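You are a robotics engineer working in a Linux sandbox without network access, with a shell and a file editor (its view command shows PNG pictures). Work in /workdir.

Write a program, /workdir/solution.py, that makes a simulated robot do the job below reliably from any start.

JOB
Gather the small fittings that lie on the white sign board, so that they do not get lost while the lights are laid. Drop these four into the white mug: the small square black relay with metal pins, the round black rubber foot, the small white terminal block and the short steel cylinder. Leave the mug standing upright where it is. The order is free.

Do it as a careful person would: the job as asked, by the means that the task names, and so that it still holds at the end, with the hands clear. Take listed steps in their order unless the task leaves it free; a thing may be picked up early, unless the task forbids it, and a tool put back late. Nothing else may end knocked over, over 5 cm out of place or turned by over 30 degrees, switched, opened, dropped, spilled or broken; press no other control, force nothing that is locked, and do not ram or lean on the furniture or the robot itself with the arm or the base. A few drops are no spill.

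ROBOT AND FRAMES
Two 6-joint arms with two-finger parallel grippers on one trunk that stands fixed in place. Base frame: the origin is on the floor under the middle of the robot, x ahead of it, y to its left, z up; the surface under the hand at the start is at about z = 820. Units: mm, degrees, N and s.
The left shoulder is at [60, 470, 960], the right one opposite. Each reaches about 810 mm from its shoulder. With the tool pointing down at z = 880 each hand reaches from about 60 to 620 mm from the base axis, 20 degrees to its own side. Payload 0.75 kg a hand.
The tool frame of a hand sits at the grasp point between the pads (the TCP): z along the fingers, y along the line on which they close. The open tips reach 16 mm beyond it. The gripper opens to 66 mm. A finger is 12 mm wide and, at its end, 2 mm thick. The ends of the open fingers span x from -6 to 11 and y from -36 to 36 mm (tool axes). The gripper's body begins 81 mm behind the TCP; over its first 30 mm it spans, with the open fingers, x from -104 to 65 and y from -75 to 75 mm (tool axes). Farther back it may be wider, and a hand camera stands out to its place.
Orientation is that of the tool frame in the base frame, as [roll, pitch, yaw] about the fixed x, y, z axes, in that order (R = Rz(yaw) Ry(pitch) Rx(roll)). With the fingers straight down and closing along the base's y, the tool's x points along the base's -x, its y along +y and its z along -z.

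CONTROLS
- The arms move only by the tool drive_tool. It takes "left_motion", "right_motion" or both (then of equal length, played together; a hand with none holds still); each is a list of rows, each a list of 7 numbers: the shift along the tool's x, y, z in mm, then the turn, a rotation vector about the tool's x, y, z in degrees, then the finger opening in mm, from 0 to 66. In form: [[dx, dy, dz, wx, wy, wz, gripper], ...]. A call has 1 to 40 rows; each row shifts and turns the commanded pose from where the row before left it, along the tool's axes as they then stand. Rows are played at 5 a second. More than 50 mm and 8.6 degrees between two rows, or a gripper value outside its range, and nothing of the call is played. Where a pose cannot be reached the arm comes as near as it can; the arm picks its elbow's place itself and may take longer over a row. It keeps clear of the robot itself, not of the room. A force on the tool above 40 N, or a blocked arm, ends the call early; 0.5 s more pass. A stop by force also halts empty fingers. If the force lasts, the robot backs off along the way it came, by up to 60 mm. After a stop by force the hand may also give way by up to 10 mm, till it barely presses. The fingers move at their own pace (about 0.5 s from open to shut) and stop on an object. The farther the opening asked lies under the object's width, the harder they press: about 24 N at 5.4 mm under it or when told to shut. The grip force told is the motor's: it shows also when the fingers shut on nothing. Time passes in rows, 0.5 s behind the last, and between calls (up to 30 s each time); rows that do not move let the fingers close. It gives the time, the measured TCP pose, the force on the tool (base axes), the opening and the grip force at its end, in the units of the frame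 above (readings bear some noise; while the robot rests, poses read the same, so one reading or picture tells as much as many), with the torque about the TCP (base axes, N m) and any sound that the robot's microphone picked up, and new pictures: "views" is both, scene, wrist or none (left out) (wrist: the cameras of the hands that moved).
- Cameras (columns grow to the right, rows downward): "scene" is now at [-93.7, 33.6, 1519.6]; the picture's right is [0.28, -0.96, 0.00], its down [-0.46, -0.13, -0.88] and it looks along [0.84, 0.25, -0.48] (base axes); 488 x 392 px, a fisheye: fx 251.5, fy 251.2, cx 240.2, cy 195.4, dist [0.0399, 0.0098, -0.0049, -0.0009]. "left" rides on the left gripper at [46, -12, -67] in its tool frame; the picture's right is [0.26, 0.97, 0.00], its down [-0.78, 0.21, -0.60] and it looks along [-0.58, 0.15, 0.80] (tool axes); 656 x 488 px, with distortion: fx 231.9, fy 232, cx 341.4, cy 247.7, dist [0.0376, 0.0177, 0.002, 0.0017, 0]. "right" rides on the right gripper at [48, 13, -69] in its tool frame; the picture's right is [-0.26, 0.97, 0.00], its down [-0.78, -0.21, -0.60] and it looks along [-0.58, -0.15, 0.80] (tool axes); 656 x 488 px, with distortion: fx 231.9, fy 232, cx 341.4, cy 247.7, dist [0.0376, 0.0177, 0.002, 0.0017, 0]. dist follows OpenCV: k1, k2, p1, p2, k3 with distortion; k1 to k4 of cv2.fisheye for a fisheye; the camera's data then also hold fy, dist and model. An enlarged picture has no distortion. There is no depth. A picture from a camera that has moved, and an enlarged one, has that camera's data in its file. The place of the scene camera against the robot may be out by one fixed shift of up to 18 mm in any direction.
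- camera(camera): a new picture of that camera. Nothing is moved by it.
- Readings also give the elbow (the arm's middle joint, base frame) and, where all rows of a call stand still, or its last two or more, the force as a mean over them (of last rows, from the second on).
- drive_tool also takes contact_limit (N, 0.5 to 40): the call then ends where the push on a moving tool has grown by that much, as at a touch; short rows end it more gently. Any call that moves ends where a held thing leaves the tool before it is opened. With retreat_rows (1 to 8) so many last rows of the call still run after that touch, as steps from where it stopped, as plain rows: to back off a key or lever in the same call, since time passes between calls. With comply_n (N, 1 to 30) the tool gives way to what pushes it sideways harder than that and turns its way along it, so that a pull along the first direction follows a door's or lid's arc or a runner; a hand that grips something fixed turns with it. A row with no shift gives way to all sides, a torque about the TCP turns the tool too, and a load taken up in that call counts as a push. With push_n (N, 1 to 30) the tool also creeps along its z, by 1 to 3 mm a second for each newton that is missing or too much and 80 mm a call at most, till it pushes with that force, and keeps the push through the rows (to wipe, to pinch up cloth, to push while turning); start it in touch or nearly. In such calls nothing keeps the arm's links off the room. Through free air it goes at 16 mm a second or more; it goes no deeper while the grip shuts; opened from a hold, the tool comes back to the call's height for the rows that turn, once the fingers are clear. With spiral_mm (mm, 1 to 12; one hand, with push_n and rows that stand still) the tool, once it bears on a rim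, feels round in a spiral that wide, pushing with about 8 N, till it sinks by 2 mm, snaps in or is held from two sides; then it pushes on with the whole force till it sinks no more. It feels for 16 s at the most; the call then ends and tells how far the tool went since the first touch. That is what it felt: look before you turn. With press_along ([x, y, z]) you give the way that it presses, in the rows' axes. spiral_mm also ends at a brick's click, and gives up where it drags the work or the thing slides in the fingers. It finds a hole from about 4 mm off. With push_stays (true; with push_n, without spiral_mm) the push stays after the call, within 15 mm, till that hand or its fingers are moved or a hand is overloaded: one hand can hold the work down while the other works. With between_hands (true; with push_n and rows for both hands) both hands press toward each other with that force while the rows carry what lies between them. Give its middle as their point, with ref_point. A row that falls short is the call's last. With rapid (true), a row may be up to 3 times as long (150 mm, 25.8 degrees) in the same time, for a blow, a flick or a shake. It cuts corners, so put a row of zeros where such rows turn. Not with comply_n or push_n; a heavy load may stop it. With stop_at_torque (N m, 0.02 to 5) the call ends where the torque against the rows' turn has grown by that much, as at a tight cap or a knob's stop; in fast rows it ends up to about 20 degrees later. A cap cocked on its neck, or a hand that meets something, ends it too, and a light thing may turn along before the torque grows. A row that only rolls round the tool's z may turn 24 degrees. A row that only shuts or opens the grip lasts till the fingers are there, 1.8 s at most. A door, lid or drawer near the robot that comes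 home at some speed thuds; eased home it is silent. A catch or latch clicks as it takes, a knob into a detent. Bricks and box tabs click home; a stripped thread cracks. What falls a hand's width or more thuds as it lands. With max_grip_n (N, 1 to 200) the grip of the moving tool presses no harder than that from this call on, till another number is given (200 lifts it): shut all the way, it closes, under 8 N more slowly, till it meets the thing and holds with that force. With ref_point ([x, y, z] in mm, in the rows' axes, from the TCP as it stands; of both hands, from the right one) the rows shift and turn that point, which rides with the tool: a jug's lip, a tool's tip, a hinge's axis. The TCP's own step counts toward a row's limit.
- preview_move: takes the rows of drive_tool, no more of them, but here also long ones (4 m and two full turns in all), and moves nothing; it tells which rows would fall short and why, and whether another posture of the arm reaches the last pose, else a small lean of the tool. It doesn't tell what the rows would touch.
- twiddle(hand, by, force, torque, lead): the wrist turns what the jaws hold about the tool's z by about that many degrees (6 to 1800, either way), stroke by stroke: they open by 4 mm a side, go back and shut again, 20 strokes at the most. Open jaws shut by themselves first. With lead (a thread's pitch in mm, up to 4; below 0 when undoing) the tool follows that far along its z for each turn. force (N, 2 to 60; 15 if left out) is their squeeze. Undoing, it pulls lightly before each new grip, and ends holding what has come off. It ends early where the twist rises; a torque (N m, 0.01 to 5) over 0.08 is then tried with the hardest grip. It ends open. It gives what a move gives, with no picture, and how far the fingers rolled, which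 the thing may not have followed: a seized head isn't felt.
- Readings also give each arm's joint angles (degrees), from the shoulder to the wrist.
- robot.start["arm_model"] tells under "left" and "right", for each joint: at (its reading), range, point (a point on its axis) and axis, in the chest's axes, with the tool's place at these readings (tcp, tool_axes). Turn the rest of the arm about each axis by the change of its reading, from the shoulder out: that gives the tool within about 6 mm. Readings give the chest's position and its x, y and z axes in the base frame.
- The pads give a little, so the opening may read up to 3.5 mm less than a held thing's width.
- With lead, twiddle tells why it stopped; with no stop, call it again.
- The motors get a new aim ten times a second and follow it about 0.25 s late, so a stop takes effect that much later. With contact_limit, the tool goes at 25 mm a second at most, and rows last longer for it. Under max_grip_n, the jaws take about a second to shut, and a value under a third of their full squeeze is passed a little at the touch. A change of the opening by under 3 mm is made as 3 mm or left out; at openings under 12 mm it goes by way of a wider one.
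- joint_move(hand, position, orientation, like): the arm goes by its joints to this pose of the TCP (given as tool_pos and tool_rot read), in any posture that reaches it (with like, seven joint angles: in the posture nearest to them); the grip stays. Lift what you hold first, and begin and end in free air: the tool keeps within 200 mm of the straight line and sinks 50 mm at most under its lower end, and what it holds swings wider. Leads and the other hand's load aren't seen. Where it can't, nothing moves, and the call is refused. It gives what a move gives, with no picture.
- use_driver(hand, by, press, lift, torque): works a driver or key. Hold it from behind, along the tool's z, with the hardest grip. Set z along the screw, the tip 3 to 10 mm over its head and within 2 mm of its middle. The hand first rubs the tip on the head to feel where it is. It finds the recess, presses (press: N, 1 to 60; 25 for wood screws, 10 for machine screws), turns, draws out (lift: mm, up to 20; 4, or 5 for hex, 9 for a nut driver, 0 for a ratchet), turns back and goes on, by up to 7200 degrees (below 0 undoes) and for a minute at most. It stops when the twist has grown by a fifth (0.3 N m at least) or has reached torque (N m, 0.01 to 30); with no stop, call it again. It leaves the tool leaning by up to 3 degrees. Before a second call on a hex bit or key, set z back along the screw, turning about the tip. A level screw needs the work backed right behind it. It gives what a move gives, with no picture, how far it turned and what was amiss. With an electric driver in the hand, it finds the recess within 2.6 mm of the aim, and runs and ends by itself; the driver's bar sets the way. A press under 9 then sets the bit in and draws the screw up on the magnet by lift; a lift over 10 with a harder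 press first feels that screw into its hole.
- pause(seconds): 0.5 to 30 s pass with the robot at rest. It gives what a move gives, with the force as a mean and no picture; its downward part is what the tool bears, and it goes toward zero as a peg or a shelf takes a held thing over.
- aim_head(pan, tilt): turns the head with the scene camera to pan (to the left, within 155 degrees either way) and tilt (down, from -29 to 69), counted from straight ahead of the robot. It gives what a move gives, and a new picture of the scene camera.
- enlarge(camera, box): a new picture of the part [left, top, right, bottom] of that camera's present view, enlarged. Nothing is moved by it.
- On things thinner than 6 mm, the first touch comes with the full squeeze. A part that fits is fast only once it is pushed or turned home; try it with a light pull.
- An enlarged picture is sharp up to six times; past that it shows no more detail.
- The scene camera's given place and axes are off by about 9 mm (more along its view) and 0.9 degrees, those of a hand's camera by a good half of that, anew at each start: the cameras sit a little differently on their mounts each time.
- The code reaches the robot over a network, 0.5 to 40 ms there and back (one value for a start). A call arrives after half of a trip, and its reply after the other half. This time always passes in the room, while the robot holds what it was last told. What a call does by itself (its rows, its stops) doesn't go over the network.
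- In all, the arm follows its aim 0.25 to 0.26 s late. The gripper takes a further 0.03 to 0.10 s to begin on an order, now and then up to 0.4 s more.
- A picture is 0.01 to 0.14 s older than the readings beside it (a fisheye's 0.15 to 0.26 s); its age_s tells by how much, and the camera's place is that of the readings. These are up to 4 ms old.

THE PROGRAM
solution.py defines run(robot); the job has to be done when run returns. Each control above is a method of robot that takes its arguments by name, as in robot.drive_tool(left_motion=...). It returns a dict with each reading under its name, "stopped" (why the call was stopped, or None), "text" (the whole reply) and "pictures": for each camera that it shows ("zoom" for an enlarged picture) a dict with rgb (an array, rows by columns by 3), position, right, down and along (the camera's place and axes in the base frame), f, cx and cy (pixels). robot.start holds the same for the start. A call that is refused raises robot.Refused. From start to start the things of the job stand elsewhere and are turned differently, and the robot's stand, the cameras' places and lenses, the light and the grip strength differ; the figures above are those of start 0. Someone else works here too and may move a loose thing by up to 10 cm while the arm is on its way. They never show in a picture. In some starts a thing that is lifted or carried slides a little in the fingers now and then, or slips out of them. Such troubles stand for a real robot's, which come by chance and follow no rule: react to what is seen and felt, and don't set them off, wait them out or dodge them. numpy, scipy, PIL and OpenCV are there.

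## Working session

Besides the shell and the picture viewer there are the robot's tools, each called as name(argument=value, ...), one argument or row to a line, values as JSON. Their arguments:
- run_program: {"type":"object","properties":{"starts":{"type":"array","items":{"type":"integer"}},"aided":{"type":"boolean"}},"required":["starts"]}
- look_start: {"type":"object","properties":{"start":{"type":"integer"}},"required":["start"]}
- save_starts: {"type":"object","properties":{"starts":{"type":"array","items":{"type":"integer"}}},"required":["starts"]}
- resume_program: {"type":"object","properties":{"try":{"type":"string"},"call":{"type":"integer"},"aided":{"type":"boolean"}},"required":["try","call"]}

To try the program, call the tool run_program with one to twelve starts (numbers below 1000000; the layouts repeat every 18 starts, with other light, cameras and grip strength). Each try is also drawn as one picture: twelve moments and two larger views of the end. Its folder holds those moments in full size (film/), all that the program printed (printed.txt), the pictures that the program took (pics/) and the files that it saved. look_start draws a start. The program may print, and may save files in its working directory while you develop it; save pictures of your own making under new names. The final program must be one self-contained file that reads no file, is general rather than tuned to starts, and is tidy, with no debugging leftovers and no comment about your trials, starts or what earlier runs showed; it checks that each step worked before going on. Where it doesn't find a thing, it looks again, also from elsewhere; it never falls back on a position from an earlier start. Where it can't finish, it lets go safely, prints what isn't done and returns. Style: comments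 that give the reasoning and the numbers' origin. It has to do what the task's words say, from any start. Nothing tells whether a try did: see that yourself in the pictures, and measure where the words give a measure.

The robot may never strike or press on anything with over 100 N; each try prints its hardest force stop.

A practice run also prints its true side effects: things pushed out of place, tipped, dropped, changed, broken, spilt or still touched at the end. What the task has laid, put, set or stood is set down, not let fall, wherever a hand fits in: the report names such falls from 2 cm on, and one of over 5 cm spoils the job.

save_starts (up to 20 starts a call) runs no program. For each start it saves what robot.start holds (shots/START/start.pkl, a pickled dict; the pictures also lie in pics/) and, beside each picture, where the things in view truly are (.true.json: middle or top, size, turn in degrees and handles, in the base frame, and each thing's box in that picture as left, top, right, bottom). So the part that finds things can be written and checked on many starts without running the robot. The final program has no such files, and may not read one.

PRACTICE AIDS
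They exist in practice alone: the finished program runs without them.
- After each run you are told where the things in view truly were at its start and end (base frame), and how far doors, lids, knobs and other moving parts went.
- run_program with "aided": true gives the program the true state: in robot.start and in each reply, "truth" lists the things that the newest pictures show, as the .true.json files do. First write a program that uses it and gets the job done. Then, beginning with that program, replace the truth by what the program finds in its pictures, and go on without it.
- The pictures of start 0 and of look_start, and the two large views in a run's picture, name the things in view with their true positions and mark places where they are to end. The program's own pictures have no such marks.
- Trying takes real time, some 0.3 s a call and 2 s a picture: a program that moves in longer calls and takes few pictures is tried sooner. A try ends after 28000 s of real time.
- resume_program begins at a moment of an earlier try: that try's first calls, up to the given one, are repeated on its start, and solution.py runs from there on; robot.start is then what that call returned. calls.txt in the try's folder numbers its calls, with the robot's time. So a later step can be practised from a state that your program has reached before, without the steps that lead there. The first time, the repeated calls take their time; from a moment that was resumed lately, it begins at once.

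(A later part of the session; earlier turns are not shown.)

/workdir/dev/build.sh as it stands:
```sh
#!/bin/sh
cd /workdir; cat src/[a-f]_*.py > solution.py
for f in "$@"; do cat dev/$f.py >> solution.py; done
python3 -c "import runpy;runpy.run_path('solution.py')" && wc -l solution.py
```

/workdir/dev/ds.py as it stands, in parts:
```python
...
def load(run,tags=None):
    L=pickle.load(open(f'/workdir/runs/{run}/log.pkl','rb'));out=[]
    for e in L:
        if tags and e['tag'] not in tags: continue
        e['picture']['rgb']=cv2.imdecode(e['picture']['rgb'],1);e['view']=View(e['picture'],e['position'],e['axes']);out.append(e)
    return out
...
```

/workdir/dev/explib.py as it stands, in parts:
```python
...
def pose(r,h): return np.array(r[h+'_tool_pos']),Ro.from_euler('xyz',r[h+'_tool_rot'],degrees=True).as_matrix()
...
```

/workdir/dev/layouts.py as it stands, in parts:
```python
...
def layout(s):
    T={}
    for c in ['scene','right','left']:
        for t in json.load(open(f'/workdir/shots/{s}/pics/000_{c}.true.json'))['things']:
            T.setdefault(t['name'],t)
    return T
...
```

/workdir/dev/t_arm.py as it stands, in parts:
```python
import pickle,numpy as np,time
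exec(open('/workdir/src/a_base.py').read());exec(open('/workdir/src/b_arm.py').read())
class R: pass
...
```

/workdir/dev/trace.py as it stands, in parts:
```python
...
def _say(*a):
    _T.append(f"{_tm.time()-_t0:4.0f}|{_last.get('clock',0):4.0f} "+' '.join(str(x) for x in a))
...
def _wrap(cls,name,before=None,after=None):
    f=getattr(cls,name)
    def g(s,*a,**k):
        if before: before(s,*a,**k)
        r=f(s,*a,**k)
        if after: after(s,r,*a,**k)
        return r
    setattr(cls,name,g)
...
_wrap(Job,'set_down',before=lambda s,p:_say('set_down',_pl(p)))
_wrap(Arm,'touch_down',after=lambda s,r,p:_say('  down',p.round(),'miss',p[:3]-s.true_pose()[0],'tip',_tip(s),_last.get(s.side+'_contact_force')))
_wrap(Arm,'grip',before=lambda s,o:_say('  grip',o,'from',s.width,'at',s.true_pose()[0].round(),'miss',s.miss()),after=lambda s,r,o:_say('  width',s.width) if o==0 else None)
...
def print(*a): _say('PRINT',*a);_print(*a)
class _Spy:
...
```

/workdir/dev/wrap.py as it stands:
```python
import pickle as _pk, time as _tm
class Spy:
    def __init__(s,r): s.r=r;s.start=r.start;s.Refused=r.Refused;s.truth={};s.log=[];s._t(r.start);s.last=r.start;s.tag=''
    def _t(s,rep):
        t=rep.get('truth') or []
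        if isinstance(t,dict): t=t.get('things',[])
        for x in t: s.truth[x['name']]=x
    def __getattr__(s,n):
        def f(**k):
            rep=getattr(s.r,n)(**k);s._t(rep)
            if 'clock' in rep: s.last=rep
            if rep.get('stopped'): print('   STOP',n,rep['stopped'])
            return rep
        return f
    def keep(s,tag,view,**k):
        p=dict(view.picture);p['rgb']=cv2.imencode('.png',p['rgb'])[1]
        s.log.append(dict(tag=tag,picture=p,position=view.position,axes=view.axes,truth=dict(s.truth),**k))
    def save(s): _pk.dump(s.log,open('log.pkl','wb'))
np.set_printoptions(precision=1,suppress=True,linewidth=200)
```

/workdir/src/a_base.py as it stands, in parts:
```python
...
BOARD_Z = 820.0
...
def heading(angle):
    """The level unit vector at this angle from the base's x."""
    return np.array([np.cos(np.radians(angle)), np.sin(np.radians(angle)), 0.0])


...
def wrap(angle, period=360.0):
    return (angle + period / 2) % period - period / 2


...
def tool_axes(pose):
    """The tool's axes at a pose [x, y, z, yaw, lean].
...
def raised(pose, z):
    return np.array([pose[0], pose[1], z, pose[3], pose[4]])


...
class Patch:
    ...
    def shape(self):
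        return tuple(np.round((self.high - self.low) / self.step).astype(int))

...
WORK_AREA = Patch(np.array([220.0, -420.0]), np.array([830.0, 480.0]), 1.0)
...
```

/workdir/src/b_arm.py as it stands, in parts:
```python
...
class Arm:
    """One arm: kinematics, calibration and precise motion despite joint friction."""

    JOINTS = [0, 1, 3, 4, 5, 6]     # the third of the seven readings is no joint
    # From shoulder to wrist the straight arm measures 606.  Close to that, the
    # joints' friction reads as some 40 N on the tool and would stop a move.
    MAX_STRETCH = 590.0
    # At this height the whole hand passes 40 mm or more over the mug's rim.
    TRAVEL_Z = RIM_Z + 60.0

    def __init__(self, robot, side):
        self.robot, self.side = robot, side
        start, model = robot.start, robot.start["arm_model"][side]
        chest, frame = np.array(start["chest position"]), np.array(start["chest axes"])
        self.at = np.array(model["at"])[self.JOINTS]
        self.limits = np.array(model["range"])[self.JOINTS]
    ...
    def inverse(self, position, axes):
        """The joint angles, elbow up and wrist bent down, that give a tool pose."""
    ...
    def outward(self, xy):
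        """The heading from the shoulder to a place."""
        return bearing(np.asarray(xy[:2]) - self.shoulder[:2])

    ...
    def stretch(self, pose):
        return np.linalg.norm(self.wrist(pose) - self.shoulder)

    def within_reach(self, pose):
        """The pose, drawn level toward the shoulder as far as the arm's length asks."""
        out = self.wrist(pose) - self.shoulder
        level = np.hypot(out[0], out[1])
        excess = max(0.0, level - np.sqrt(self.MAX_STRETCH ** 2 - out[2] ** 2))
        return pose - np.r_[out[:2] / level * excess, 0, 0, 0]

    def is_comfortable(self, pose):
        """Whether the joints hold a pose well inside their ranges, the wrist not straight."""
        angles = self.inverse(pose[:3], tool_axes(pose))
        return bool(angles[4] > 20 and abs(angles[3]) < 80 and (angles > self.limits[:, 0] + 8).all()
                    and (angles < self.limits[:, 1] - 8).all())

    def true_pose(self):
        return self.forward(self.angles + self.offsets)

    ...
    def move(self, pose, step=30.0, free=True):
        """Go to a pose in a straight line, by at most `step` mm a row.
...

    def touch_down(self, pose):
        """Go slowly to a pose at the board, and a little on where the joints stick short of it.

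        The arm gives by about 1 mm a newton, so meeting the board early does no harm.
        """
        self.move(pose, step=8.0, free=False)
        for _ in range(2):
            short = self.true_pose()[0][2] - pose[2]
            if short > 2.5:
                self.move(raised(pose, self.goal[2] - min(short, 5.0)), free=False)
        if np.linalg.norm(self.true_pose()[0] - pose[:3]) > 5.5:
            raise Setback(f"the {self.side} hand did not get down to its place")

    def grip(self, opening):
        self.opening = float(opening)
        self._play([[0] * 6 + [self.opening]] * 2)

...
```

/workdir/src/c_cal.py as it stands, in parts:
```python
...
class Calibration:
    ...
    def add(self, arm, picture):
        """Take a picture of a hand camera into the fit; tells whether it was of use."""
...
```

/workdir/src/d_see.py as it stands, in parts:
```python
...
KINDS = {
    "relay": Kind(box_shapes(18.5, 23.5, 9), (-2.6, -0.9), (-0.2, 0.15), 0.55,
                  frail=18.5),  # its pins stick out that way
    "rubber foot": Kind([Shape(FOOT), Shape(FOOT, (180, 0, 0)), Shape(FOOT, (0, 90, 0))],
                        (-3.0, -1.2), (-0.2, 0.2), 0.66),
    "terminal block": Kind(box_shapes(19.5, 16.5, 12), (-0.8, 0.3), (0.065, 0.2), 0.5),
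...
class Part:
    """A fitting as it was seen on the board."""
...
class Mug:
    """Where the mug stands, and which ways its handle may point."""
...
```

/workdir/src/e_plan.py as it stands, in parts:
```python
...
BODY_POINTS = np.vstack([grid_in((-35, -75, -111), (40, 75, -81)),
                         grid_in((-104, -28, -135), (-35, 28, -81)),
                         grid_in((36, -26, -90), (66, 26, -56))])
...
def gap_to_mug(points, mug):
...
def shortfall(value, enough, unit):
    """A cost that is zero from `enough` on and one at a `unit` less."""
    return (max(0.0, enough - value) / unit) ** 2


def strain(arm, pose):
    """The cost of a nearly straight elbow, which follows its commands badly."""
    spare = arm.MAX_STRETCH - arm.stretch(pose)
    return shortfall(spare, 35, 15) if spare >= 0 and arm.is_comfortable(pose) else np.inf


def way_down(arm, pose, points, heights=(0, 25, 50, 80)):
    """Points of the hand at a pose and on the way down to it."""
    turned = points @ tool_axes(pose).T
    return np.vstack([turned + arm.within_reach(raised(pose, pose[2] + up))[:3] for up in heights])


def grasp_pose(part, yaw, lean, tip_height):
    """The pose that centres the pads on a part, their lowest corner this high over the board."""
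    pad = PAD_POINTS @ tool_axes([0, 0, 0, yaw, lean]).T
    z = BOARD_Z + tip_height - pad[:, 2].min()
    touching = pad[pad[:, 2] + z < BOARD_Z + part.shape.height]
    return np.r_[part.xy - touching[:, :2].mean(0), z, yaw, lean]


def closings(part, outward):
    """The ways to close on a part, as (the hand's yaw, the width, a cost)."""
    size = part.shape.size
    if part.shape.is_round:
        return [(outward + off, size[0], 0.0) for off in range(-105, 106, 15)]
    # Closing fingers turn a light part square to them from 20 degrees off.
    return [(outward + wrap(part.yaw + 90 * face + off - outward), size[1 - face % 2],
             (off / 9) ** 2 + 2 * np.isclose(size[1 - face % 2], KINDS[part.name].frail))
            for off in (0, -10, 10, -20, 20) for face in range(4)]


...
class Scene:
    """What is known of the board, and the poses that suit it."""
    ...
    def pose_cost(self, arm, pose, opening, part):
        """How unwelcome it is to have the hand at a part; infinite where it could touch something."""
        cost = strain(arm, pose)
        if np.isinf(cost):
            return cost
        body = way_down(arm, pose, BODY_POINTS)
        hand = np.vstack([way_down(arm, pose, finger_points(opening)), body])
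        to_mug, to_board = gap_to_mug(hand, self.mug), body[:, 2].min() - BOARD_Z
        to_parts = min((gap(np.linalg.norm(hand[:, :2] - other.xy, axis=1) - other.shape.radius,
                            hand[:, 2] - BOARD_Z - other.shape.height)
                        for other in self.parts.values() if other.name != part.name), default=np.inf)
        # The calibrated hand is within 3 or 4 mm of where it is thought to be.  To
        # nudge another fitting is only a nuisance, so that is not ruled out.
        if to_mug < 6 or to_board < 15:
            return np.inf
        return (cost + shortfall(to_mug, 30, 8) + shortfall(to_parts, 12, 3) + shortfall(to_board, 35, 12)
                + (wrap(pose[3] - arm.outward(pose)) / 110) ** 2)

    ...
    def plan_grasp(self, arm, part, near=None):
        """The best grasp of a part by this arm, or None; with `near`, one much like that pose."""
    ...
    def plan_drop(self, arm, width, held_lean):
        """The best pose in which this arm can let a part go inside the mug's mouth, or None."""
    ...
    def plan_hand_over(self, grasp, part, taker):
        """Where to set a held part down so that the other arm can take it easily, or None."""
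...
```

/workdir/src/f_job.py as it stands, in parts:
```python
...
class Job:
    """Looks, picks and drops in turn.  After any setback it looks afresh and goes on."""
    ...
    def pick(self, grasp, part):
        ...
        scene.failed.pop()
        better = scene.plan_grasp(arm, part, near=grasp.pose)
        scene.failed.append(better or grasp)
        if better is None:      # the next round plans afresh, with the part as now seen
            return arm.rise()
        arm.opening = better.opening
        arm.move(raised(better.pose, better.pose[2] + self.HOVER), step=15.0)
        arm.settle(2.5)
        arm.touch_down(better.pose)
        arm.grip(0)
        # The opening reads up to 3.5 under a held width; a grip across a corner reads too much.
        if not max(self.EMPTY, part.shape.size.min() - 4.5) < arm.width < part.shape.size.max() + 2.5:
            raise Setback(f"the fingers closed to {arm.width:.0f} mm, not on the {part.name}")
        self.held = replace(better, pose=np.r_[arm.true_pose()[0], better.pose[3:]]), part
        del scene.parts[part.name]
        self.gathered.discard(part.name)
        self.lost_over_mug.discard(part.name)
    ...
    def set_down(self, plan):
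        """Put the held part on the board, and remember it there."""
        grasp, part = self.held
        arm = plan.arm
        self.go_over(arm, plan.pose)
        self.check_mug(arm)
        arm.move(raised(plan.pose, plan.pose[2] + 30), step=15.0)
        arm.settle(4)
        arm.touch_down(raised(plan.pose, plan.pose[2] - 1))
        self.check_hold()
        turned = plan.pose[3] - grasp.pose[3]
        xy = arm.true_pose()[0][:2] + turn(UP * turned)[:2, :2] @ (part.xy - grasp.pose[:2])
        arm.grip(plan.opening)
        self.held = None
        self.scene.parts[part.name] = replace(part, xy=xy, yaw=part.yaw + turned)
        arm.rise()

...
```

```bash
cd /workdir; ls runs/008_start109 runs/008_start109/film | head -40; grep -v '  mug' runs/008_start113/trace.txt | cut -c1-170; grep -h '  down' runs/008_*/trace.txt | cut -c10-130; grep -c 'mug False' runs/008_*/trace.txt
```

```text
runs/008_start109:
calls.txt
film
film.png
log.pkl
pics
printed.txt
solution.py
trace.txt

runs/008_start109/film:
00_0s.png
01_11s.png
02_32s.png
03_46s.png
04_80s.png
05_93s.png
06_111s.png
07_139s.png
08_174s.png
09_194s.png
10_231s.png
11_255s.png
 123|  52 cal [-0.5  0.6  0.4 -3.   0.4 11.5] [array([ 0.1,  0.4, -0.2,  0. , -1.8, -2.4]), array([ 0.5,  0.2, -0. , -2.4, -0.8,  1. ])]
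 194|  52 board [ 521. -125.] [345. 350. 355.] ['steel0 [ 401.5 -115. ] 0 m0.16', 'termi0 [444.5 -73. ] 22 m0.19', 'rubbe0 [452.   39.5] 0 m0.23', 'relay0 [526.5  83.5] 3
 198|  52 pick steel0 [ 401.5 -115. ] 0 m0.16 r [ 401. -115.  841.   46.   15.] o49 c0.5
 236|  80   seen steel0 [ 403.5 -115.5] 0 m0.23 [ 2.  -0.5]
 240|  83   down [ 403. -116.  841.   31.   15.] miss [-0.2 -1.  -0.1] tip 4.1 [1.8, 1.6, 5.7]
 240|  83   grip 0 from 49.1 at [ 404. -115.  841.] miss [-0.2 -1.  -0.1]
 242|  84   width 17.6
 260|  93   grip 27 from 17.6 at [ 523. -124.  915.] miss [ 1.  -0.5  3.8]
 266|  96 pick rubbe0 [452.   39.5] 0 m0.23 r [451.  38. 836.  52.  25.] o49 c1.4
 277| 101   seen rubbe0 [453.5  39.5] 0 m0.23 [1.5 0. ]
 281| 104   down [452.  38. 836.  52.  25.] miss [-1.7  0.4 -1.3] tip 0.2 [4.9, 8.9, 12.0]
 281| 104   grip 0 from 48.6 at [454.  37. 837.] miss [-1.7  0.4 -1.3]
 284| 105   width 17.6
 304| 114   grip 26 from 17.4 at [ 524. -124.  915.] miss [-0.3  0.6 -0.1]
 310| 117 pick termi0 [444.5 -73. ] 22 m0.19 r [442. -74. 837.  22.  30.] o46 c2.1
 325| 123   seen termi0 [446. -73.] 22 m0.27 [1.5 0. ]
 331| 128   down [444. -74. 837.  22.  30.] miss [ 0.3 -0.4 -1.4] tip 0.8 [0.5, 3.6, 8.0]
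 331| 128   grip 0 from 46.2 at [444. -73. 838.] miss [ 0.3 -0.4 -1.4]
 334| 129   width 16.3
 357| 139   grip 25 from 16.1 at [ 525. -123.  920.] miss [-1.1 -0.4 -5.4]
 363| 142 pick relay0 [526.5  83.5] 30 m0.19 l [526.  84. 836. -60.  15.] o48 c2.7
 388| 156   seen relay0 [527.5  84. ] 30 m0.24 [1.  0.5]
 393| 160   down [527.  85. 836. -60.  15.] miss [-0.3  0.6 -2.1] tip 1.1 [3.0, -1.7, 5.7]
 393| 160   grip 0 from 48.0 at [527.  84. 838.] miss [-0.3  0.6 -2.1]
 395| 161   width 18.0
 401| 164 set_down l [424. -12. 838. -53.  15.] o48 c0.7
 420| 172 PRINT Setback: the left hand did not get down to its place
 420| 172   grip 32.0 from 18.0 at [426. -16. 840.] miss [ -2.3   4.4 -11.8]
 463| 182 board [ 521. -125.] [345. 350. 355.] ['relay0 [426.  -16.5] 38 m0.20']
 464| 182 pick relay0 [426.  -16.5] 38 m0.20 r [426. -17. 836.  38.  10.] o54 c0.2
 501| 210   seen relay0 [427.  -16.5] 38 m0.19 [1. 0.]
 507| 215   down [427. -17. 836.  38.  10.] miss [ 0.6 -0.1 -1. ] tip -0.1 [3.9, 2.7, 6.6]
 507| 215   grip 0 from 54.1 at [426. -16. 837.] miss [ 0.6 -0.1 -1. ]
 509| 216   width 23.1
 524| 224   grip 32 from 23.1 at [ 520. -127.  928.] miss [ 0.3 -0.1 -4.7]
 564| 233 board [ 522. -126.] [345. 350. 355.] []
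 564| 233 PRINT The relay is in the mug.
 564| 233 PRINT The rubber foot is in the mug.
 564| 233 PRINT The terminal block is in the mug.
 564| 233 PRINT The steel cylinder is in the mug.
   down [502. 196. 836. -32.  10.] miss [-0.3 -1.8 -1.4] tip 0.4 [0.6, -1.4, 9.3]
   down [601. 215. 836. -60.  15.] miss [ 0.  -1.5 -1.9] tip 0.9 [2.7, -1.6, 14.5]
   down [482.   8. 841.  13.  35.] miss [-1.3  1.3  0.2] tip 3.7 [1.8, -2.4, 5.0]
   down [ 665. -121.  836.   43.   40.] miss [-0.1 -1.8  0.2] tip -0.8 [8.5, 3.5, 9.0]
   down [328. 108. 835.  65.  40.] miss [-2.2 -2.6 -3.2] tip 1.8 [-1.8, -6.1, 10.2]
   down [334. 112. 836. -23.   5.] miss [ 0.7 -3.6 -0.4] tip -0.1 [1.1, -3.0, 6.1]
   down [ 452. -230.  840.   32.    0.] miss [-1.9  0.3 -1.6] tip 5.6 [3.8, 2.8, 6.1]
   down [423.  53. 836. -60.  20.] miss [-0.1  1.   0. ] tip -1.1 [-1.6, 2.9, 6.0]
   down [665. 166. 836. -27.  35.] miss [-2.7  2.  -0.1] tip -1.0 [-7.3, 3.3, 7.4]
   down [566. -76. 836.  92.  35.] miss [ 0.   2.  -1.8] tip 1.2 [7.4, 3.6, 6.4]
   down [455. 226. 835.  45.   0.] miss [ 0.4  0.6 -1. ] tip -0.1 [2.0, -2.2, 5.8]
   down [631. 241. 836. -22.  20.] miss [-1.  -0.9 -0.5] tip -0.5 [4.3, -1.5, 4.3]
   down [373. -56. 841. -14.  25.] miss [-2.   0.  -2.3] tip 6.3 [2.1, -4.7, 5.4]
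   down [560. -72. 837.  68.  30.] miss [-1.2 -0.7 -1.2] tip 0.7 [2.9, 1.4, 7.2]
   down [400.  12. 837.  55.  30.] miss [-1.2  0.9 -2.2] tip 2.1 [1.7, 3.6, 6.0]
   down [404.  11. 836. -37.  10.] miss [-0.6  0.8 -0.5] tip -0.1 [3.1, -4.3, 6.6]
   down [516. 255. 836.  40.  20.] miss [-1.7  1.3 -1.1] tip -0.0 [0.3, 0.1, 5.2]
   down [514.  19. 837.  -8.  30.] miss [ 0.2 -0.9 -0.2] tip -0.4 [1.3, -3.7, 6.7]
   down [534.  59. 836.   4.  30.] miss [ 0.7  0.1 -0.2] tip -0.8 [1.7, -5.5, 10.6]
   down [610. -15. 840.  40.  40.] miss [-0.9  0.8 -2.1] tip 6.0 [6.9, 6.7, 6.0]
   down [472.  60. 841.  52.  40.] miss [-1.5 -0.8 -2.3] tip 7.0 [5.2, 6.7, 5.3]
   down [474.  61. 841. -45.  10.] miss [-1.5  0.   0.5] tip 3.4 [-6.5, 6.5, 2.9]
   down [ 403. -116.  841.   31.   15.] miss [-0.2 -1.  -0.1] tip 4.1 [1.8, 1.6, 5.7]
   down [452.  38. 836.  52.  25.] miss [-1.7  0.4 -1.3] tip 0.2 [4.9, 8.9, 12.0]
   down [444. -74. 837.  22.  30.] miss [ 0.3 -0.4 -1.4] tip 0.8 [0.5, 3.6, 8.0]
   down [527.  85. 836. -60.  15.] miss [-0.3  0.6 -2.1] tip 1.1 [3.0, -1.7, 5.7]
   down [427. -17. 836.  38.  10.] miss [ 0.6 -0.1 -1. ] tip -0.1 [3.9, 2.7, 6.6]
   down [495. 274. 835. -24.   0.] miss [ 0.6 -1.4 -1.4] tip 0.3 [4.1, -1.8, 5.9]
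   down [373. 233. 835.  -7.   0.] miss [-0.5 -0.8 -1. ] tip -0.1 [3.2, -1.7, 6.4]
   down [394. -38. 841. -57.  15.] miss [-0.4  1.   0.3] tip 3.7 [-0.7, 1.4, 4.1]
   down [ 456. -107.  836.   68.    0.] miss [-0.2 -1.4  0.3] tip -0.8 [2.1, 2.8, 5.9]
   down [304. -60. 834.  59.   0.] miss [-1.2 -1.4 -0.7] tip -1.5 [2.5, 4.0, 9.0]
   down [303. -61. 836. -30.  10.] miss [ 1.5  1.1 -0.9] tip 0.3 [2.3, -6.9, 5.5]
   down [461.  48. 836. -30.  25.] miss [-0.1 -0.1 -1.1] tip -0.0 [2.0, -2.5, 6.0]
   down [634. 208. 836. -55.  25.] miss [-0.4  0.4 -1.5] tip 0.5 [7.5, -1.6, 10.1]
   down [ 494. -119.  840.   39.    5.] miss [-1.   0.3  1.7] tip 2.3 [-17.1, -12.4, -0.1]
   down [304. -60. 837.  59.   5.] miss [-1.1 -0.3 -0.4] tip 1.4 [3.9, 3.6, 10.4]
   down [305. -62. 841. -65.  10.] miss [0.7 0.1 0.3] tip 3.6 [1.4, -1.9, 5.7]
   down [ 679. -134.  836.   15.   40.] miss [-2.6 -1.7 -1.5] tip 1.1 [-2.6, -2.5, 5.5]
   down [424.  60. 836.  56.  40.] miss [ 0.2  0.1 -0.5] tip 0.6 [-1.7, -2.2, 6.2]
   down [424.  59. 836. -37.  10.] miss [-0.3 -0.8 -0.1] tip -0.5 [1.5, -2.6, 6.0]
   down [383.  80. 840. -50.   0.] miss [ 0.   1.  -2.1] tip 6.0 [2.7, -3.8, 5.3]
   down [430.  15. 837. -15.  15.] miss [ 0.8 -1.4 -0.4] tip -0.2 [-12.5, 18.5, 3.2]
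   down [ 441.  103.  835. -127.    0.] miss [ 0.9  0.4 -0.7] tip -0.3 [4.3, -3.7, 5.1]
   down [625. 317. 836. -60.  20.] miss [ 0.3 -1.7 -1.6] tip 0.6 [3.3, 1.5, 13.0]
runs/008_start108/trace.txt:0
runs/008_start109/trace.txt:0
runs/008_start111/trace.txt:2
runs/008_start112/trace.txt:3
runs/008_start113/trace.txt:5
runs/008_start115/trace.txt:2
runs/008_start116/trace.txt:4
runs/008_start117/trace.txt:4
```

View /workdir/runs/008_start109/film.png

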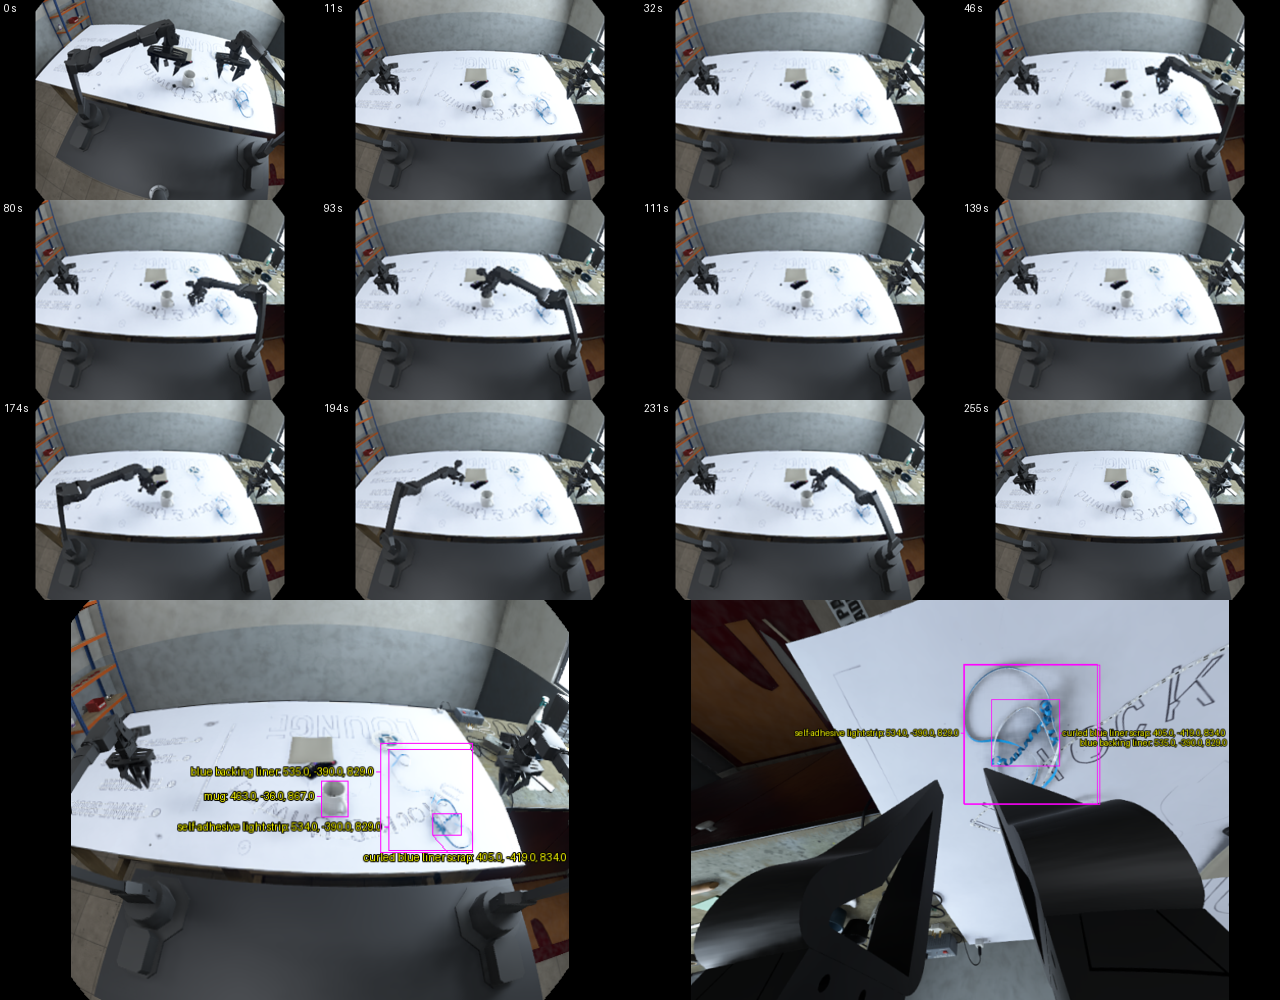

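```bash
cd /workdir; sed -n 60,72p runs/008_start109/calls.txt | cut -c1-260; grep -il 'thud\|sound\|heard' runs/008_*/calls.txt; ls runs/008_start109/pics | tail -30 | tr '\n' ' '; cat dev/layouts.py; python3 dev/layouts.py | head -30; ls /tmp/scene_*; ls dev
```

```text
60 79.7 s drive_tool
61 81.0 s drive_tool
62 83.8 s drive_tool
63 86.8 s drive_tool
64 86.8 s camera
65 88.2 s drive_tool
66 89.2 s drive_tool
67 90.1 s drive_tool
68 91.0 s drive_tool
69 92.6 s drive_tool
70 93.5 s drive_tool
71 94.5 s drive_tool
72 96.0 s drive_tool
171_zoom.json 171_zoom.png 172_zoom.json 172_zoom.png 181_right.json 181_right.png 191_zoom.json 191_zoom.png 192_zoom.json 192_zoom.png 193_zoom.json 193_zoom.png 194_zoom.json 194_zoom.png 195_zoom.json 195_zoom.png 196_zoom.json 196_zoom.png 197_zoom.json 197_zoom.png 198_zoom.json 198_zoom.png 199_zoom.json 199_zoom.png 200_zoom.json 200_zoom.png 201_zoom.json 201_zoom.png 202_zoom.json 202_zoom.png import json,pickle,numpy as np
def layout(s):
    T={}
    for c in ['scene','right','left']:
        for t in json.load(open(f'/workdir/shots/{s}/pics/000_{c}.true.json'))['things']:
            T.setdefault(t['name'],t)
    return T
if __name__=='__main__':
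  for s in range(18):
    T=layout(s)
    out=f'{s:2d} '
    m=np.array(T['mug']['centre'][:2]); 
    for n in ['mug','small black relay','rubber bumper','terminal block','steel sign standoff']:
        if n in T:
            p=np.array(T[n]['centre'][:2])
            out+=f"| {n.split()[-1][:5]} L{np.hypot(*(p-[60,470])):.0f} R{np.hypot(*(p-[60,-470])):.0f} m{np.hypot(*(p-m)):3.0f} "
    print(out)
 0 | mug L598 R709 m  0 | block L842 R703 m246 | stand L624 R641 m 72 
 1 | mug L647 R591 m  0 | relay L556 R645 m 99 | bumpe L681 R891 m300 | block L812 R592 m165 | stand L805 R468 m191 
 2 | mug L534 R712 m  0 | relay L583 R840 m137 | bumpe L492 R869 m163 | block L657 R656 m132 | stand L733 R657 m205 
 3 | mug L649 R721 m  0 | relay L466 R801 m201 | bumpe L621 R918 m207 | block L740 R648 m121 | stand L615 R525 m206 
 4 | mug L617 R831 m  0 | relay L504 R856 m120 | bumpe L629 R710 m123 | block L641 R667 m168 | stand L732 R710 m182 
 5 | mug L761 R586 m  0 | relay L600 R724 m212 | bumpe L577 R642 m188 | block L661 R551 m108 | stand L673 R491 m138 
 6 | mug L547 R713 m  0 | relay L490 R859 m157 | bumpe L628 R767 m 97 | block L656 R540 m191 | stand L629 R521 m196 
 7 | mug L565 R731 m  0 | relay L393 R765 m171 | bumpe L480 R857 m153 | block L704 R529 m235 | stand L612 R541 m191 
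 8 | mug L622 R745 m  0 | relay L584 R652 m102 | bumpe L630 R885 m141 | block L863 R704 m254 | stand L729 R554 m218 
 9 | mug L542 R838 m  0 | relay L528 R698 m140 | bumpe L583 R976 m139 | block L585 R616 m223 | stand L502 R644 m202 
10 | mug L580 R622 m  0 | relay L585 R826 m205 | bumpe L611 R902 m281 | block L855 R673 m279 | stand L686 R449 m182 
11 | mug L625 R703 m  0 | relay L450 R821 m210 | bumpe L452 R750 m177 | block L827 R672 m208 | stand L547 R577 m164 
12 | mug L626 R638 m  0 | relay L536 R713 m112 | bumpe L585 R912 m280 | block L700 R597 m 82 | stand L512 R664 m114 
13 | mug L672 R605 m  0 | block L862 R654 m193 | stand L776 R641 m110 
14 | mug L591 R688 m  0 | relay L414 R778 m190 | bumpe L567 R860 m175 | block L646 R590 m108 | stand L683 R550 m157 
15 | mug L675 R741 m  0 | relay L406 R731 m271 | bumpe L580 R754 m 97 | block L640 R631 m115 
16 | mug L629 R773 m  0 | relay L547 R688 m119 | bumpe L515 R908 m193 | block L687 R653 m136 | stand L563 R553 m241 
17 | mug L537 R703 m  0 | relay L390 R874 m219 | bumpe L553 R954 m250 | block L726 R635 m199 | stand L657 R692 m120 
/tmp/scene_004_start2.pkl
/tmp/scene_006_start0.pkl
/tmp/scene_006_start12.pkl
/tmp/scene_006_start15.pkl
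/tmp/scene_006_start19.pkl
/tmp/scene_006_start22.pkl
/tmp/scene_006_start24.pkl
/tmp/scene_006_start32.pkl
/tmp/scene_006_start5.pkl
ana.py
ba.py
build.sh
ds.py
exp3.py
exp4.py
explib.py
kin.py
layouts.py
mont.py
reg.py
t_arm.py
t_lip.py
t_lip2.py
tips.py
tips2.py
trace.py
wrap.py
```

```bash
cd /workdir; cat > dev/t_cover.py <<'E'
import sys,pickle,time,types,numpy as np
sys.path.insert(0,'/workdir/dev')
for f in ('a_base','b_arm','c_cal','d_see','e_plan','f_job'): exec(open(f'/workdir/src/{f}.py').read())
from layouts import layout
np.set_printoptions(precision=0,suppress=True,linewidth=200)
TN={'small black relay':'relay','rubber bumper':'rubber foot','terminal block':'terminal block','steel sign standoff':'steel cylinder'}
rng=np.random.default_rng(int(sys.argv[1]));N=int(sys.argv[2])
rob=types.SimpleNamespace(start=pickle.load(open('/workdir/shots/0/start.pkl','rb')))
arms=[Arm(rob,s) for s in ('left','right')]
tot=bad=0
for s in range(18):
    T=layout(s);m=T['mug'];yaw=m.get('turn',m.get('yaw'))
    if yaw is None: print(m);break
    sc=Scene();sc.mug=Mug(np.array(m['centre'][:2])-19*heading(yaw)[:2]);sc.mug.votes=1.0*(abs(wrap(Mug.YAWS-yaw))<8)
    sc.clearance=np.full(WORK_AREA.shape,60.)
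    drops={a:sc.plan_drop(a,20,15) for a in arms}
    for n,k in TN.items():
        if n not in T: continue
        for i in range(N):
            xy=np.array(T[n]['centre'][:2])+rng.uniform(40,100)*heading(rng.uniform(0,360))[:2]
            p=Part(k,KINDS[k].shapes[0],xy,rng.uniform(0,180),.2)
            g=gap_to_mug(np.r_[xy,825][None],sc.mug)-p.shape.radius
            if np.linalg.norm(xy-sc.mug.xy)<39 or g<5: continue
            sc.parts={k:p};tot+=1
            gs={a:sc.plan_grasp(a,p) for a in arms}
            ok=any(gs[a] and drops[a] for a in arms) or any(gs[a] and drops[b] and sc.plan_hand_over(gs[a],p,b) for a,b in (arms,arms[::-1]))
            if not ok:
                bad+=1;print(s,k,xy,'gap %.0f'%g,'L%.0f R%.0f'%tuple(np.linalg.norm(xy-a.shoulder[:2]) for a in arms),[bool(gs[a]) for a in arms],[bool(drops[a]) for a in arms],flush=True)
print(bad,tot)
E
python3 -c "
import sys;sys.path.insert(0,'dev')
from layouts import layout;print(layout(1)['mug'])"; (time timeout 560 python3 dev/t_cover.py 0 6) 2>&1 | tail -70
```

```text
{'name': 'mug', 'centre': [462.0, -37.0, 867.0], 'size': [116.0, 78.0, 95.0], 'yaw': -144.0, 'tilt': 0, 'foot_top_z': [820.0, 915.0], 'handles': [[419.0, -68.0, 875.0]], 'box': [215, 155, 244, 189]}
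0 terminal block [656. -36.] gap 118 L782 R737 [False, False] [True, False]
0 terminal block [755. -95.] gap 232 L896 R790 [False, False] [True, False]
1 rubber foot [723. 157.] gap 257 L733 R912 [False, False] [True, True]
2 terminal block [506.  77.] gap 14 L594 R706 [False, False] [True, False]
2 terminal block [586.  68.] gap 79 L662 R752 [False, False] [True, False]
4 steel cylinder [636.  37.] gap 68 L721 R767 [False, False] [True, False]
4 steel cylinder [663. -58.] gap 166 L801 R730 [False, False] [True, False]
6 rubber foot [621.  18.] gap 108 L721 R744 [False, False] [True, False]
8 terminal block [658. -92.] gap 142 L820 R708 [False, False] [True, False]
8 terminal block [ 732. -174.] gap 252 L931 R735 [False, False] [True, False]
10 terminal block [680. -92.] gap 203 L837 R726 [False, False] [True, True]
10 terminal block [712. -80.] gap 228 L853 R760 [False, False] [True, True]
10 terminal block [ 716. -153.] gap 264 L905 R729 [False, False] [True, True]
11 terminal block [651. -62.] gap 116 L795 R718 [False, False] [True, False]
11 terminal block [ 702. -125.] gap 196 L876 R729 [False, False] [True, False]
11 terminal block [663. -50.] gap 115 L796 R734 [False, False] [True, False]
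11 terminal block [712. -84.] gap 174 L856 R758 [False, False] [True, False]
13 terminal block [ 674. -103.] gap 147 L840 R715 [False, False] [True, True]
13 steel cylinder [587. -56.] gap 53 L745 R670 [False, False] [True, True]
16 terminal block [598.  18.] gap 37 L703 R726 [False, False] [True, False]
16 terminal block [540.  64.] gap 16 L629 R718 [False, False] [True, False]
16 terminal block [583.  37.] gap 19 L679 R728 [False, False] [True, False]
16 terminal block [563.  57.] gap 7 L651 R728 [False, False] [True, False]
17 steel cylinder [614.  -5.] gap 127 L730 R723 [False, False] [True, False]
17 steel cylinder [556.  97.] gap 32 L621 R753 [False, False] [True, False]
25 388

real	1m40.724s
user	1m40.630s
sys	0m0.084s
```

```bash
cd /workdir; python3 - <<'E'
p='src/b_arm.py';s=open(p).read()
s=s.replace('''    # From shoulder to wrist the straight arm measures 606.  Close to that, the
    # joints' friction reads as some 40 N on the tool and would stop a move.
    MAX_STRETCH = 590.0
''','')
s=s.replace('''    def within_reach(self, pose):
''','''    @staticmethod
    def max_stretch(pose):
        """From shoulder to wrist the straight arm measures 606.

        Close to that, the joints' friction reads as some 40 N on the tool and may
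        stop a move.  So the last 10 mm are kept for the slow moves at the board.
        """
        return np.interp(pose[2], [BOARD_Z + 25, BOARD_Z + 60], [600.0, 590.0])

    def within_reach(self, pose):
''')
s=s.replace("np.sqrt(self.MAX_STRETCH ** 2 - out[2] ** 2)","np.sqrt(self.max_stretch(pose) ** 2 - out[2] ** 2)")
s=s.replace('''        """Go slowly to a pose at the board, and a little on where the joints stick short of it.

        The arm gives by about 1 mm a newton, so meeting the board early does no harm.
        """
        self.move(pose, step=8.0, free=False)
        for _ in range(2):
            short = self.true_pose()[0][2] - pose[2]
            if short > 2.5:
                self.move(raised(pose, self.goal[2] - min(short, 5.0)), free=False)
        if np.linalg.norm(self.true_pose()[0] - pose[:3]) > 5.5:
''','''        """Go slowly to a pose at the board, and a little on where the joints stick short of it.

        The arm gives by about 1 mm a newton, so meeting the board early does no harm.
        """
        self.move(pose, step=8.0, free=False)
        for _ in range(2):
            short = self.true_pose()[0][2] - pose[2]
            if short > tolerance / 2:
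                self.move(raised(pose, self.goal[2] - min(short, 5.0)), free=False)
        if np.linalg.norm(self.true_pose()[0] - pose[:3]) > tolerance:
''').replace("def touch_down(self, pose):","def touch_down(self, pose, tolerance):")
open(p,'w').write(s)
p='src/e_plan.py';s=open(p).read()
s=s.replace('''    spare = arm.MAX_STRETCH - arm.stretch(pose)
    return shortfall(spare, 35, 15) if spare >= 0 and arm.is_comfortable(pose) else np.inf
''','''    stretch = arm.stretch(pose)
    if stretch > arm.max_stretch(pose) or not arm.is_comfortable(pose):
        return np.inf
    return (max(0.0, stretch - 555) / 15) ** 2 + max(0.0, stretch - 590)
''')
s=s.replace("if to_mug < 6 or to_board < 15:","if to_mug < 6 or to_board < 6:")
s=s.replace("shortfall(to_board, 35, 12)\n","shortfall(to_board, 35, 12)\n")
open(p,'w').write(s)
p='src/f_job.py';s=open(p).read()
s=s.replace("arm.touch_down(better.pose)","arm.touch_down(better.pose, tolerance=5.5)")
s=s.replace("arm.touch_down(raised(plan.pose, plan.pose[2] - 1))","arm.touch_down(raised(plan.pose, plan.pose[2] - 1), tolerance=9)")
open(p,'w').write(s)
p='dev/trace.py';s=open(p).read()
s=s.replace("after=lambda s,r,p:_say('  down',p.round(),","after=lambda s,r,p,tolerance:_say('  down',p.round(),'S%.0f'%s.stretch(p),")
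open(p,'w').write(s)
E
cat >> dev/t_cover.py <<'E'
print(arms[0].hand_length,arms[0].shoulder)
E
(time timeout 560 python3 dev/t_cover.py 0 6) 2>&1 | tail -70
```

```text
0 terminal block [656. -36.] gap 118 L782 R737 [False, False] [True, False]
0 terminal block [755. -95.] gap 232 L896 R790 [False, False] [True, False]
1 rubber foot [723. 157.] gap 257 L733 R912 [False, False] [True, True]
2 terminal block [506.  77.] gap 14 L594 R706 [False, False] [True, False]
2 terminal block [586.  68.] gap 79 L662 R752 [False, False] [True, False]
4 steel cylinder [636.  37.] gap 68 L721 R767 [False, False] [True, False]
4 steel cylinder [663. -58.] gap 166 L801 R730 [False, False] [True, False]
6 rubber foot [621.  18.] gap 108 L721 R744 [False, False] [True, False]
8 terminal block [ 732. -174.] gap 252 L931 R735 [False, False] [True, False]
10 terminal block [712. -80.] gap 228 L853 R760 [False, False] [True, True]
10 terminal block [ 716. -153.] gap 264 L905 R729 [False, False] [True, True]
11 terminal block [ 702. -125.] gap 196 L876 R729 [False, False] [True, False]
11 terminal block [663. -50.] gap 115 L796 R734 [False, False] [True, False]
11 terminal block [712. -84.] gap 174 L856 R758 [False, False] [True, False]
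13 steel cylinder [587. -56.] gap 53 L745 R670 [False, False] [True, True]
16 terminal block [583.  37.] gap 19 L679 R728 [False, False] [True, False]
16 terminal block [563.  57.] gap 7 L651 R728 [False, False] [True, False]
17 388
199.7287410515984 [ 60. 470. 960.]

real	1m42.167s
user	1m42.144s
sys	0m0.116s
```

```bash
cd /workdir; cat > /tmp/dbg.py <<'E'
src=open('/workdir/dev/t_cover.py').read().split('tot=bad=0')[0]
import sys;sys.argv=['',0,1];exec(src)
np.set_printoptions(precision=1)
a=arms[0];p=Part('rubber foot',KINDS['rubber foot'].shapes[0],np.array([723.,157]),0,.2)
for lean in (35,40,45,50):
    pose=grasp_pose(p,a.outward(p.xy),lean,-1)
    print(lean,pose,a.stretch(pose),a.inverse(pose[:3],tool_axes(pose)),a.is_comfortable(pose),way_down(a,pose,BODY_POINTS)[:,2].min())
print(a.limits, a.told_mount[0],arms[1].told_mount[0])
E
python3 /tmp/dbg.py; grep -h "pick.* 40\.\]\|pick.* 35\.\]" runs/008*/trace.txt
```

```text
35 [719.9 158.4 835.7 -25.3  35. ] 616.4350891576896 [25.3 75.1 11.2 -0.  58.7 -0. ] False 843.73643393865
40 [719.6 158.6 835.3 -25.3  40. ] 601.6328168972389 [25.3 69.5 24.6 -0.  46.  -0. ] False 835.78077960628
45 [719.6 158.6 834.8 -25.3  45. ] 588.3205621836579 [25.3 63.6 38.8 -0.1 32.7 -0. ] False 827.6974134085946
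50 [719.9 158.5 834.1 -25.3  50. ] 576.6740961405155 [25.3 60.9 46.9 -0.1 22.3  0. ] True 819.5478546432279
[[-175.  175.]
 [-104.   70.]
 [   2.  178.]
 [-175.  175.]
 [-105.  126.]
 [-175.  175.]] [ 46.  -12.5 -66.3] [ 49.5  13.2 -70.1]
 319| 125 pick steel0 [482.    6.5] 0 m0.21 l [480.   6. 841.  12.  35.] o49 c8.0
 378| 154 pick termi0 [ 665. -119.] 52 m0.18 r [ 663. -121.  836.   43.   40.] o46 c8.4
 435| 186 pick rubbe0 [665.  164.5] 0 m0.25 l [662. 166. 836. -27.  35.] o49 c3.6
 481| 212 pick termi0 [566.8 -76.7] 105 m0.20 r [567. -79. 836.  95.  35.] o46 c13.0
 383| 154 pick steel0 [606.5 -15.5] 0 m0.16 r [605. -17. 840.  40.  40.] o49 c7.8
 438| 192 pick termi0 [ 678.5 -129. ] 15 m0.17 r [ 676. -130.  836.   15.   40.] o46 c8.6
```

```bash
cd /workdir; python3 - <<'E'
p='src/b_arm.py';s=open(p).read()
s=s.replace('''    @staticmethod
    def max_stretch(pose):
        """From shoulder to wrist the straight arm measures 606.

        Close to that, the joints' friction reads as some 40 N on the tool and may
        stop a move.  So the last 10 mm are kept for the slow moves at the board.
        """
        return np.interp(pose[2], [BOARD_Z + 25, BOARD_Z + 60], [600.0, 590.0])

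''','')
s=s.replace('''    # At this height the whole hand''','''    # From shoulder to wrist the straight arm measures 606.  Close to that, the
    # joints' friction reads as some 40 N on the tool and would stop a move.
    MAX_STRETCH = 592.0
    # At this height the whole hand''')
s=s.replace("self.max_stretch(pose) ** 2","self.MAX_STRETCH ** 2")
s=s.replace('''(angles > self.limits[:, 0] + 8).all()
                    and (angles < self.limits[:, 1] - 8).all())''','''(angles > self.limits[:, 0] + 4).all()
                    and (angles < self.limits[:, 1] - 4).all())''')
open(p,'w').write(s)
p='src/e_plan.py';s=open(p).read()
s=s.replace('''    stretch = arm.stretch(pose)
    if stretch > arm.max_stretch(pose) or not arm.is_comfortable(pose):
        return np.inf
    return (max(0.0, stretch - 555) / 15) ** 2 + max(0.0, stretch - 590)
''','''    spare = arm.MAX_STRETCH - arm.stretch(pose)
    return shortfall(spare, 37, 15) if spare >= 0 and arm.is_comfortable(pose) else np.inf
''')
open(p,'w').write(s)
E
(time timeout 560 python3 dev/t_cover.py 0 6) 2>&1 | tail -70
```

```text
0 terminal block [656. -36.] gap 118 L782 R737 [False, False] [True, False]
0 terminal block [755. -95.] gap 232 L896 R790 [False, False] [True, False]
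2 terminal block [506.  77.] gap 14 L594 R706 [False, False] [True, False]
2 terminal block [586.  68.] gap 79 L662 R752 [False, False] [True, False]
4 steel cylinder [636.  37.] gap 68 L721 R767 [False, False] [True, False]
6 rubber foot [621.  18.] gap 108 L721 R744 [False, False] [True, False]
8 terminal block [ 732. -174.] gap 252 L931 R735 [False, False] [True, False]
10 terminal block [712. -80.] gap 228 L853 R760 [False, False] [True, True]
10 terminal block [ 716. -153.] gap 264 L905 R729 [False, False] [True, True]
11 terminal block [ 702. -125.] gap 196 L876 R729 [False, False] [True, False]
11 terminal block [712. -84.] gap 174 L856 R758 [False, False] [True, False]
13 steel cylinder [587. -56.] gap 53 L745 R670 [False, False] [True, True]
16 terminal block [563.  57.] gap 7 L651 R728 [False, False] [True, False]
13 388
199.7287410515984 [ 60. 470. 960.]

real	1m43.804s
user	1m43.762s
sys	0m0.090s
```

```bash
cd /workdir; python3 - <<'E'
p='src/e_plan.py';s=open(p).read()
s=s.replace('''    # Closing fingers turn a light part square to them from 20 degrees off.
''','''    # Closing fingers turn a light part square to them, surely so from 20 degrees off.
''')
s=s.replace("for off in (0, -10, 10, -20, 20) for face in range(4)]","for off in range(-40, 41, 10) for face in range(4)]")
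open(p,'w').write(s)
E
cat > dev/slip.py <<'E'
# dev experiment: let every part go once, on the move and tilted, to practise the recovery
_rng=np.random.default_rng();_dropped=set();_deliver=Job.deliver
def _slip(s):
    g,p=s.held;a=g.arm
    if p.name not in _dropped:
        _dropped.add(p.name)
        to=np.r_[s.scene.mug.xy,a.TRAVEL_Z,a.outward(s.scene.mug.xy),_rng.choice([-20,35,40])]
        mid=a.goal+(to-a.goal)*[.1,.1,1,.3,1];a.move(mid)
        end=a.goal+(to-a.goal)*[.3,.3,1,.3,1]
        a.opening=a.width+8;a.move(end,step=20.);a.grip(0);_say('INJECTED slip',p.name,a.true_pose()[0])
    return _deliver(s)
Job.deliver=_slip
_TN={'small black relay':'relay','rubber bumper':'rubbe','terminal block':'termi','steel sign standoff':'steel'}
_truth={}
_ga=_Spy.__getattr__
def _ga2(s,n):
    f=_ga(s,n)
    def g(**k):
        r=f(**k);t=r.get('truth') or []
        for x in (t['things'] if isinstance(t,dict) else t):
            if x['name'] in _TN: _truth[_TN[x['name']]]=x
        return r
    return g
_Spy.__getattr__=_ga2
_keep0=_keep
def _keep(tag,view,**k): _keep0(tag,view,truth=dict(_truth),**k)
_wrap(Job,'look_over_board',after=lambda s,r:_say('TRUTH',[(k,x['centre'],x.get('yaw'),x.get('tilt')) for k,x in _truth.items()]))
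E
dev/build.sh trace slip; grep -n "truth" dev/wrap.py | head
```

```text
1439 solution.py
3:    def __init__(s,r): s.r=r;s.start=r.start;s.Refused=r.Refused;s.truth={};s.log=[];s._t(r.start);s.last=r.start;s.tag=''
5:        t=rep.get('truth') or []
7:        for x in t: s.truth[x['name']]=x
17:        s.log.append(dict(tag=tag,picture=p,position=view.position,axes=view.axes,truth=dict(s.truth),**k))
```

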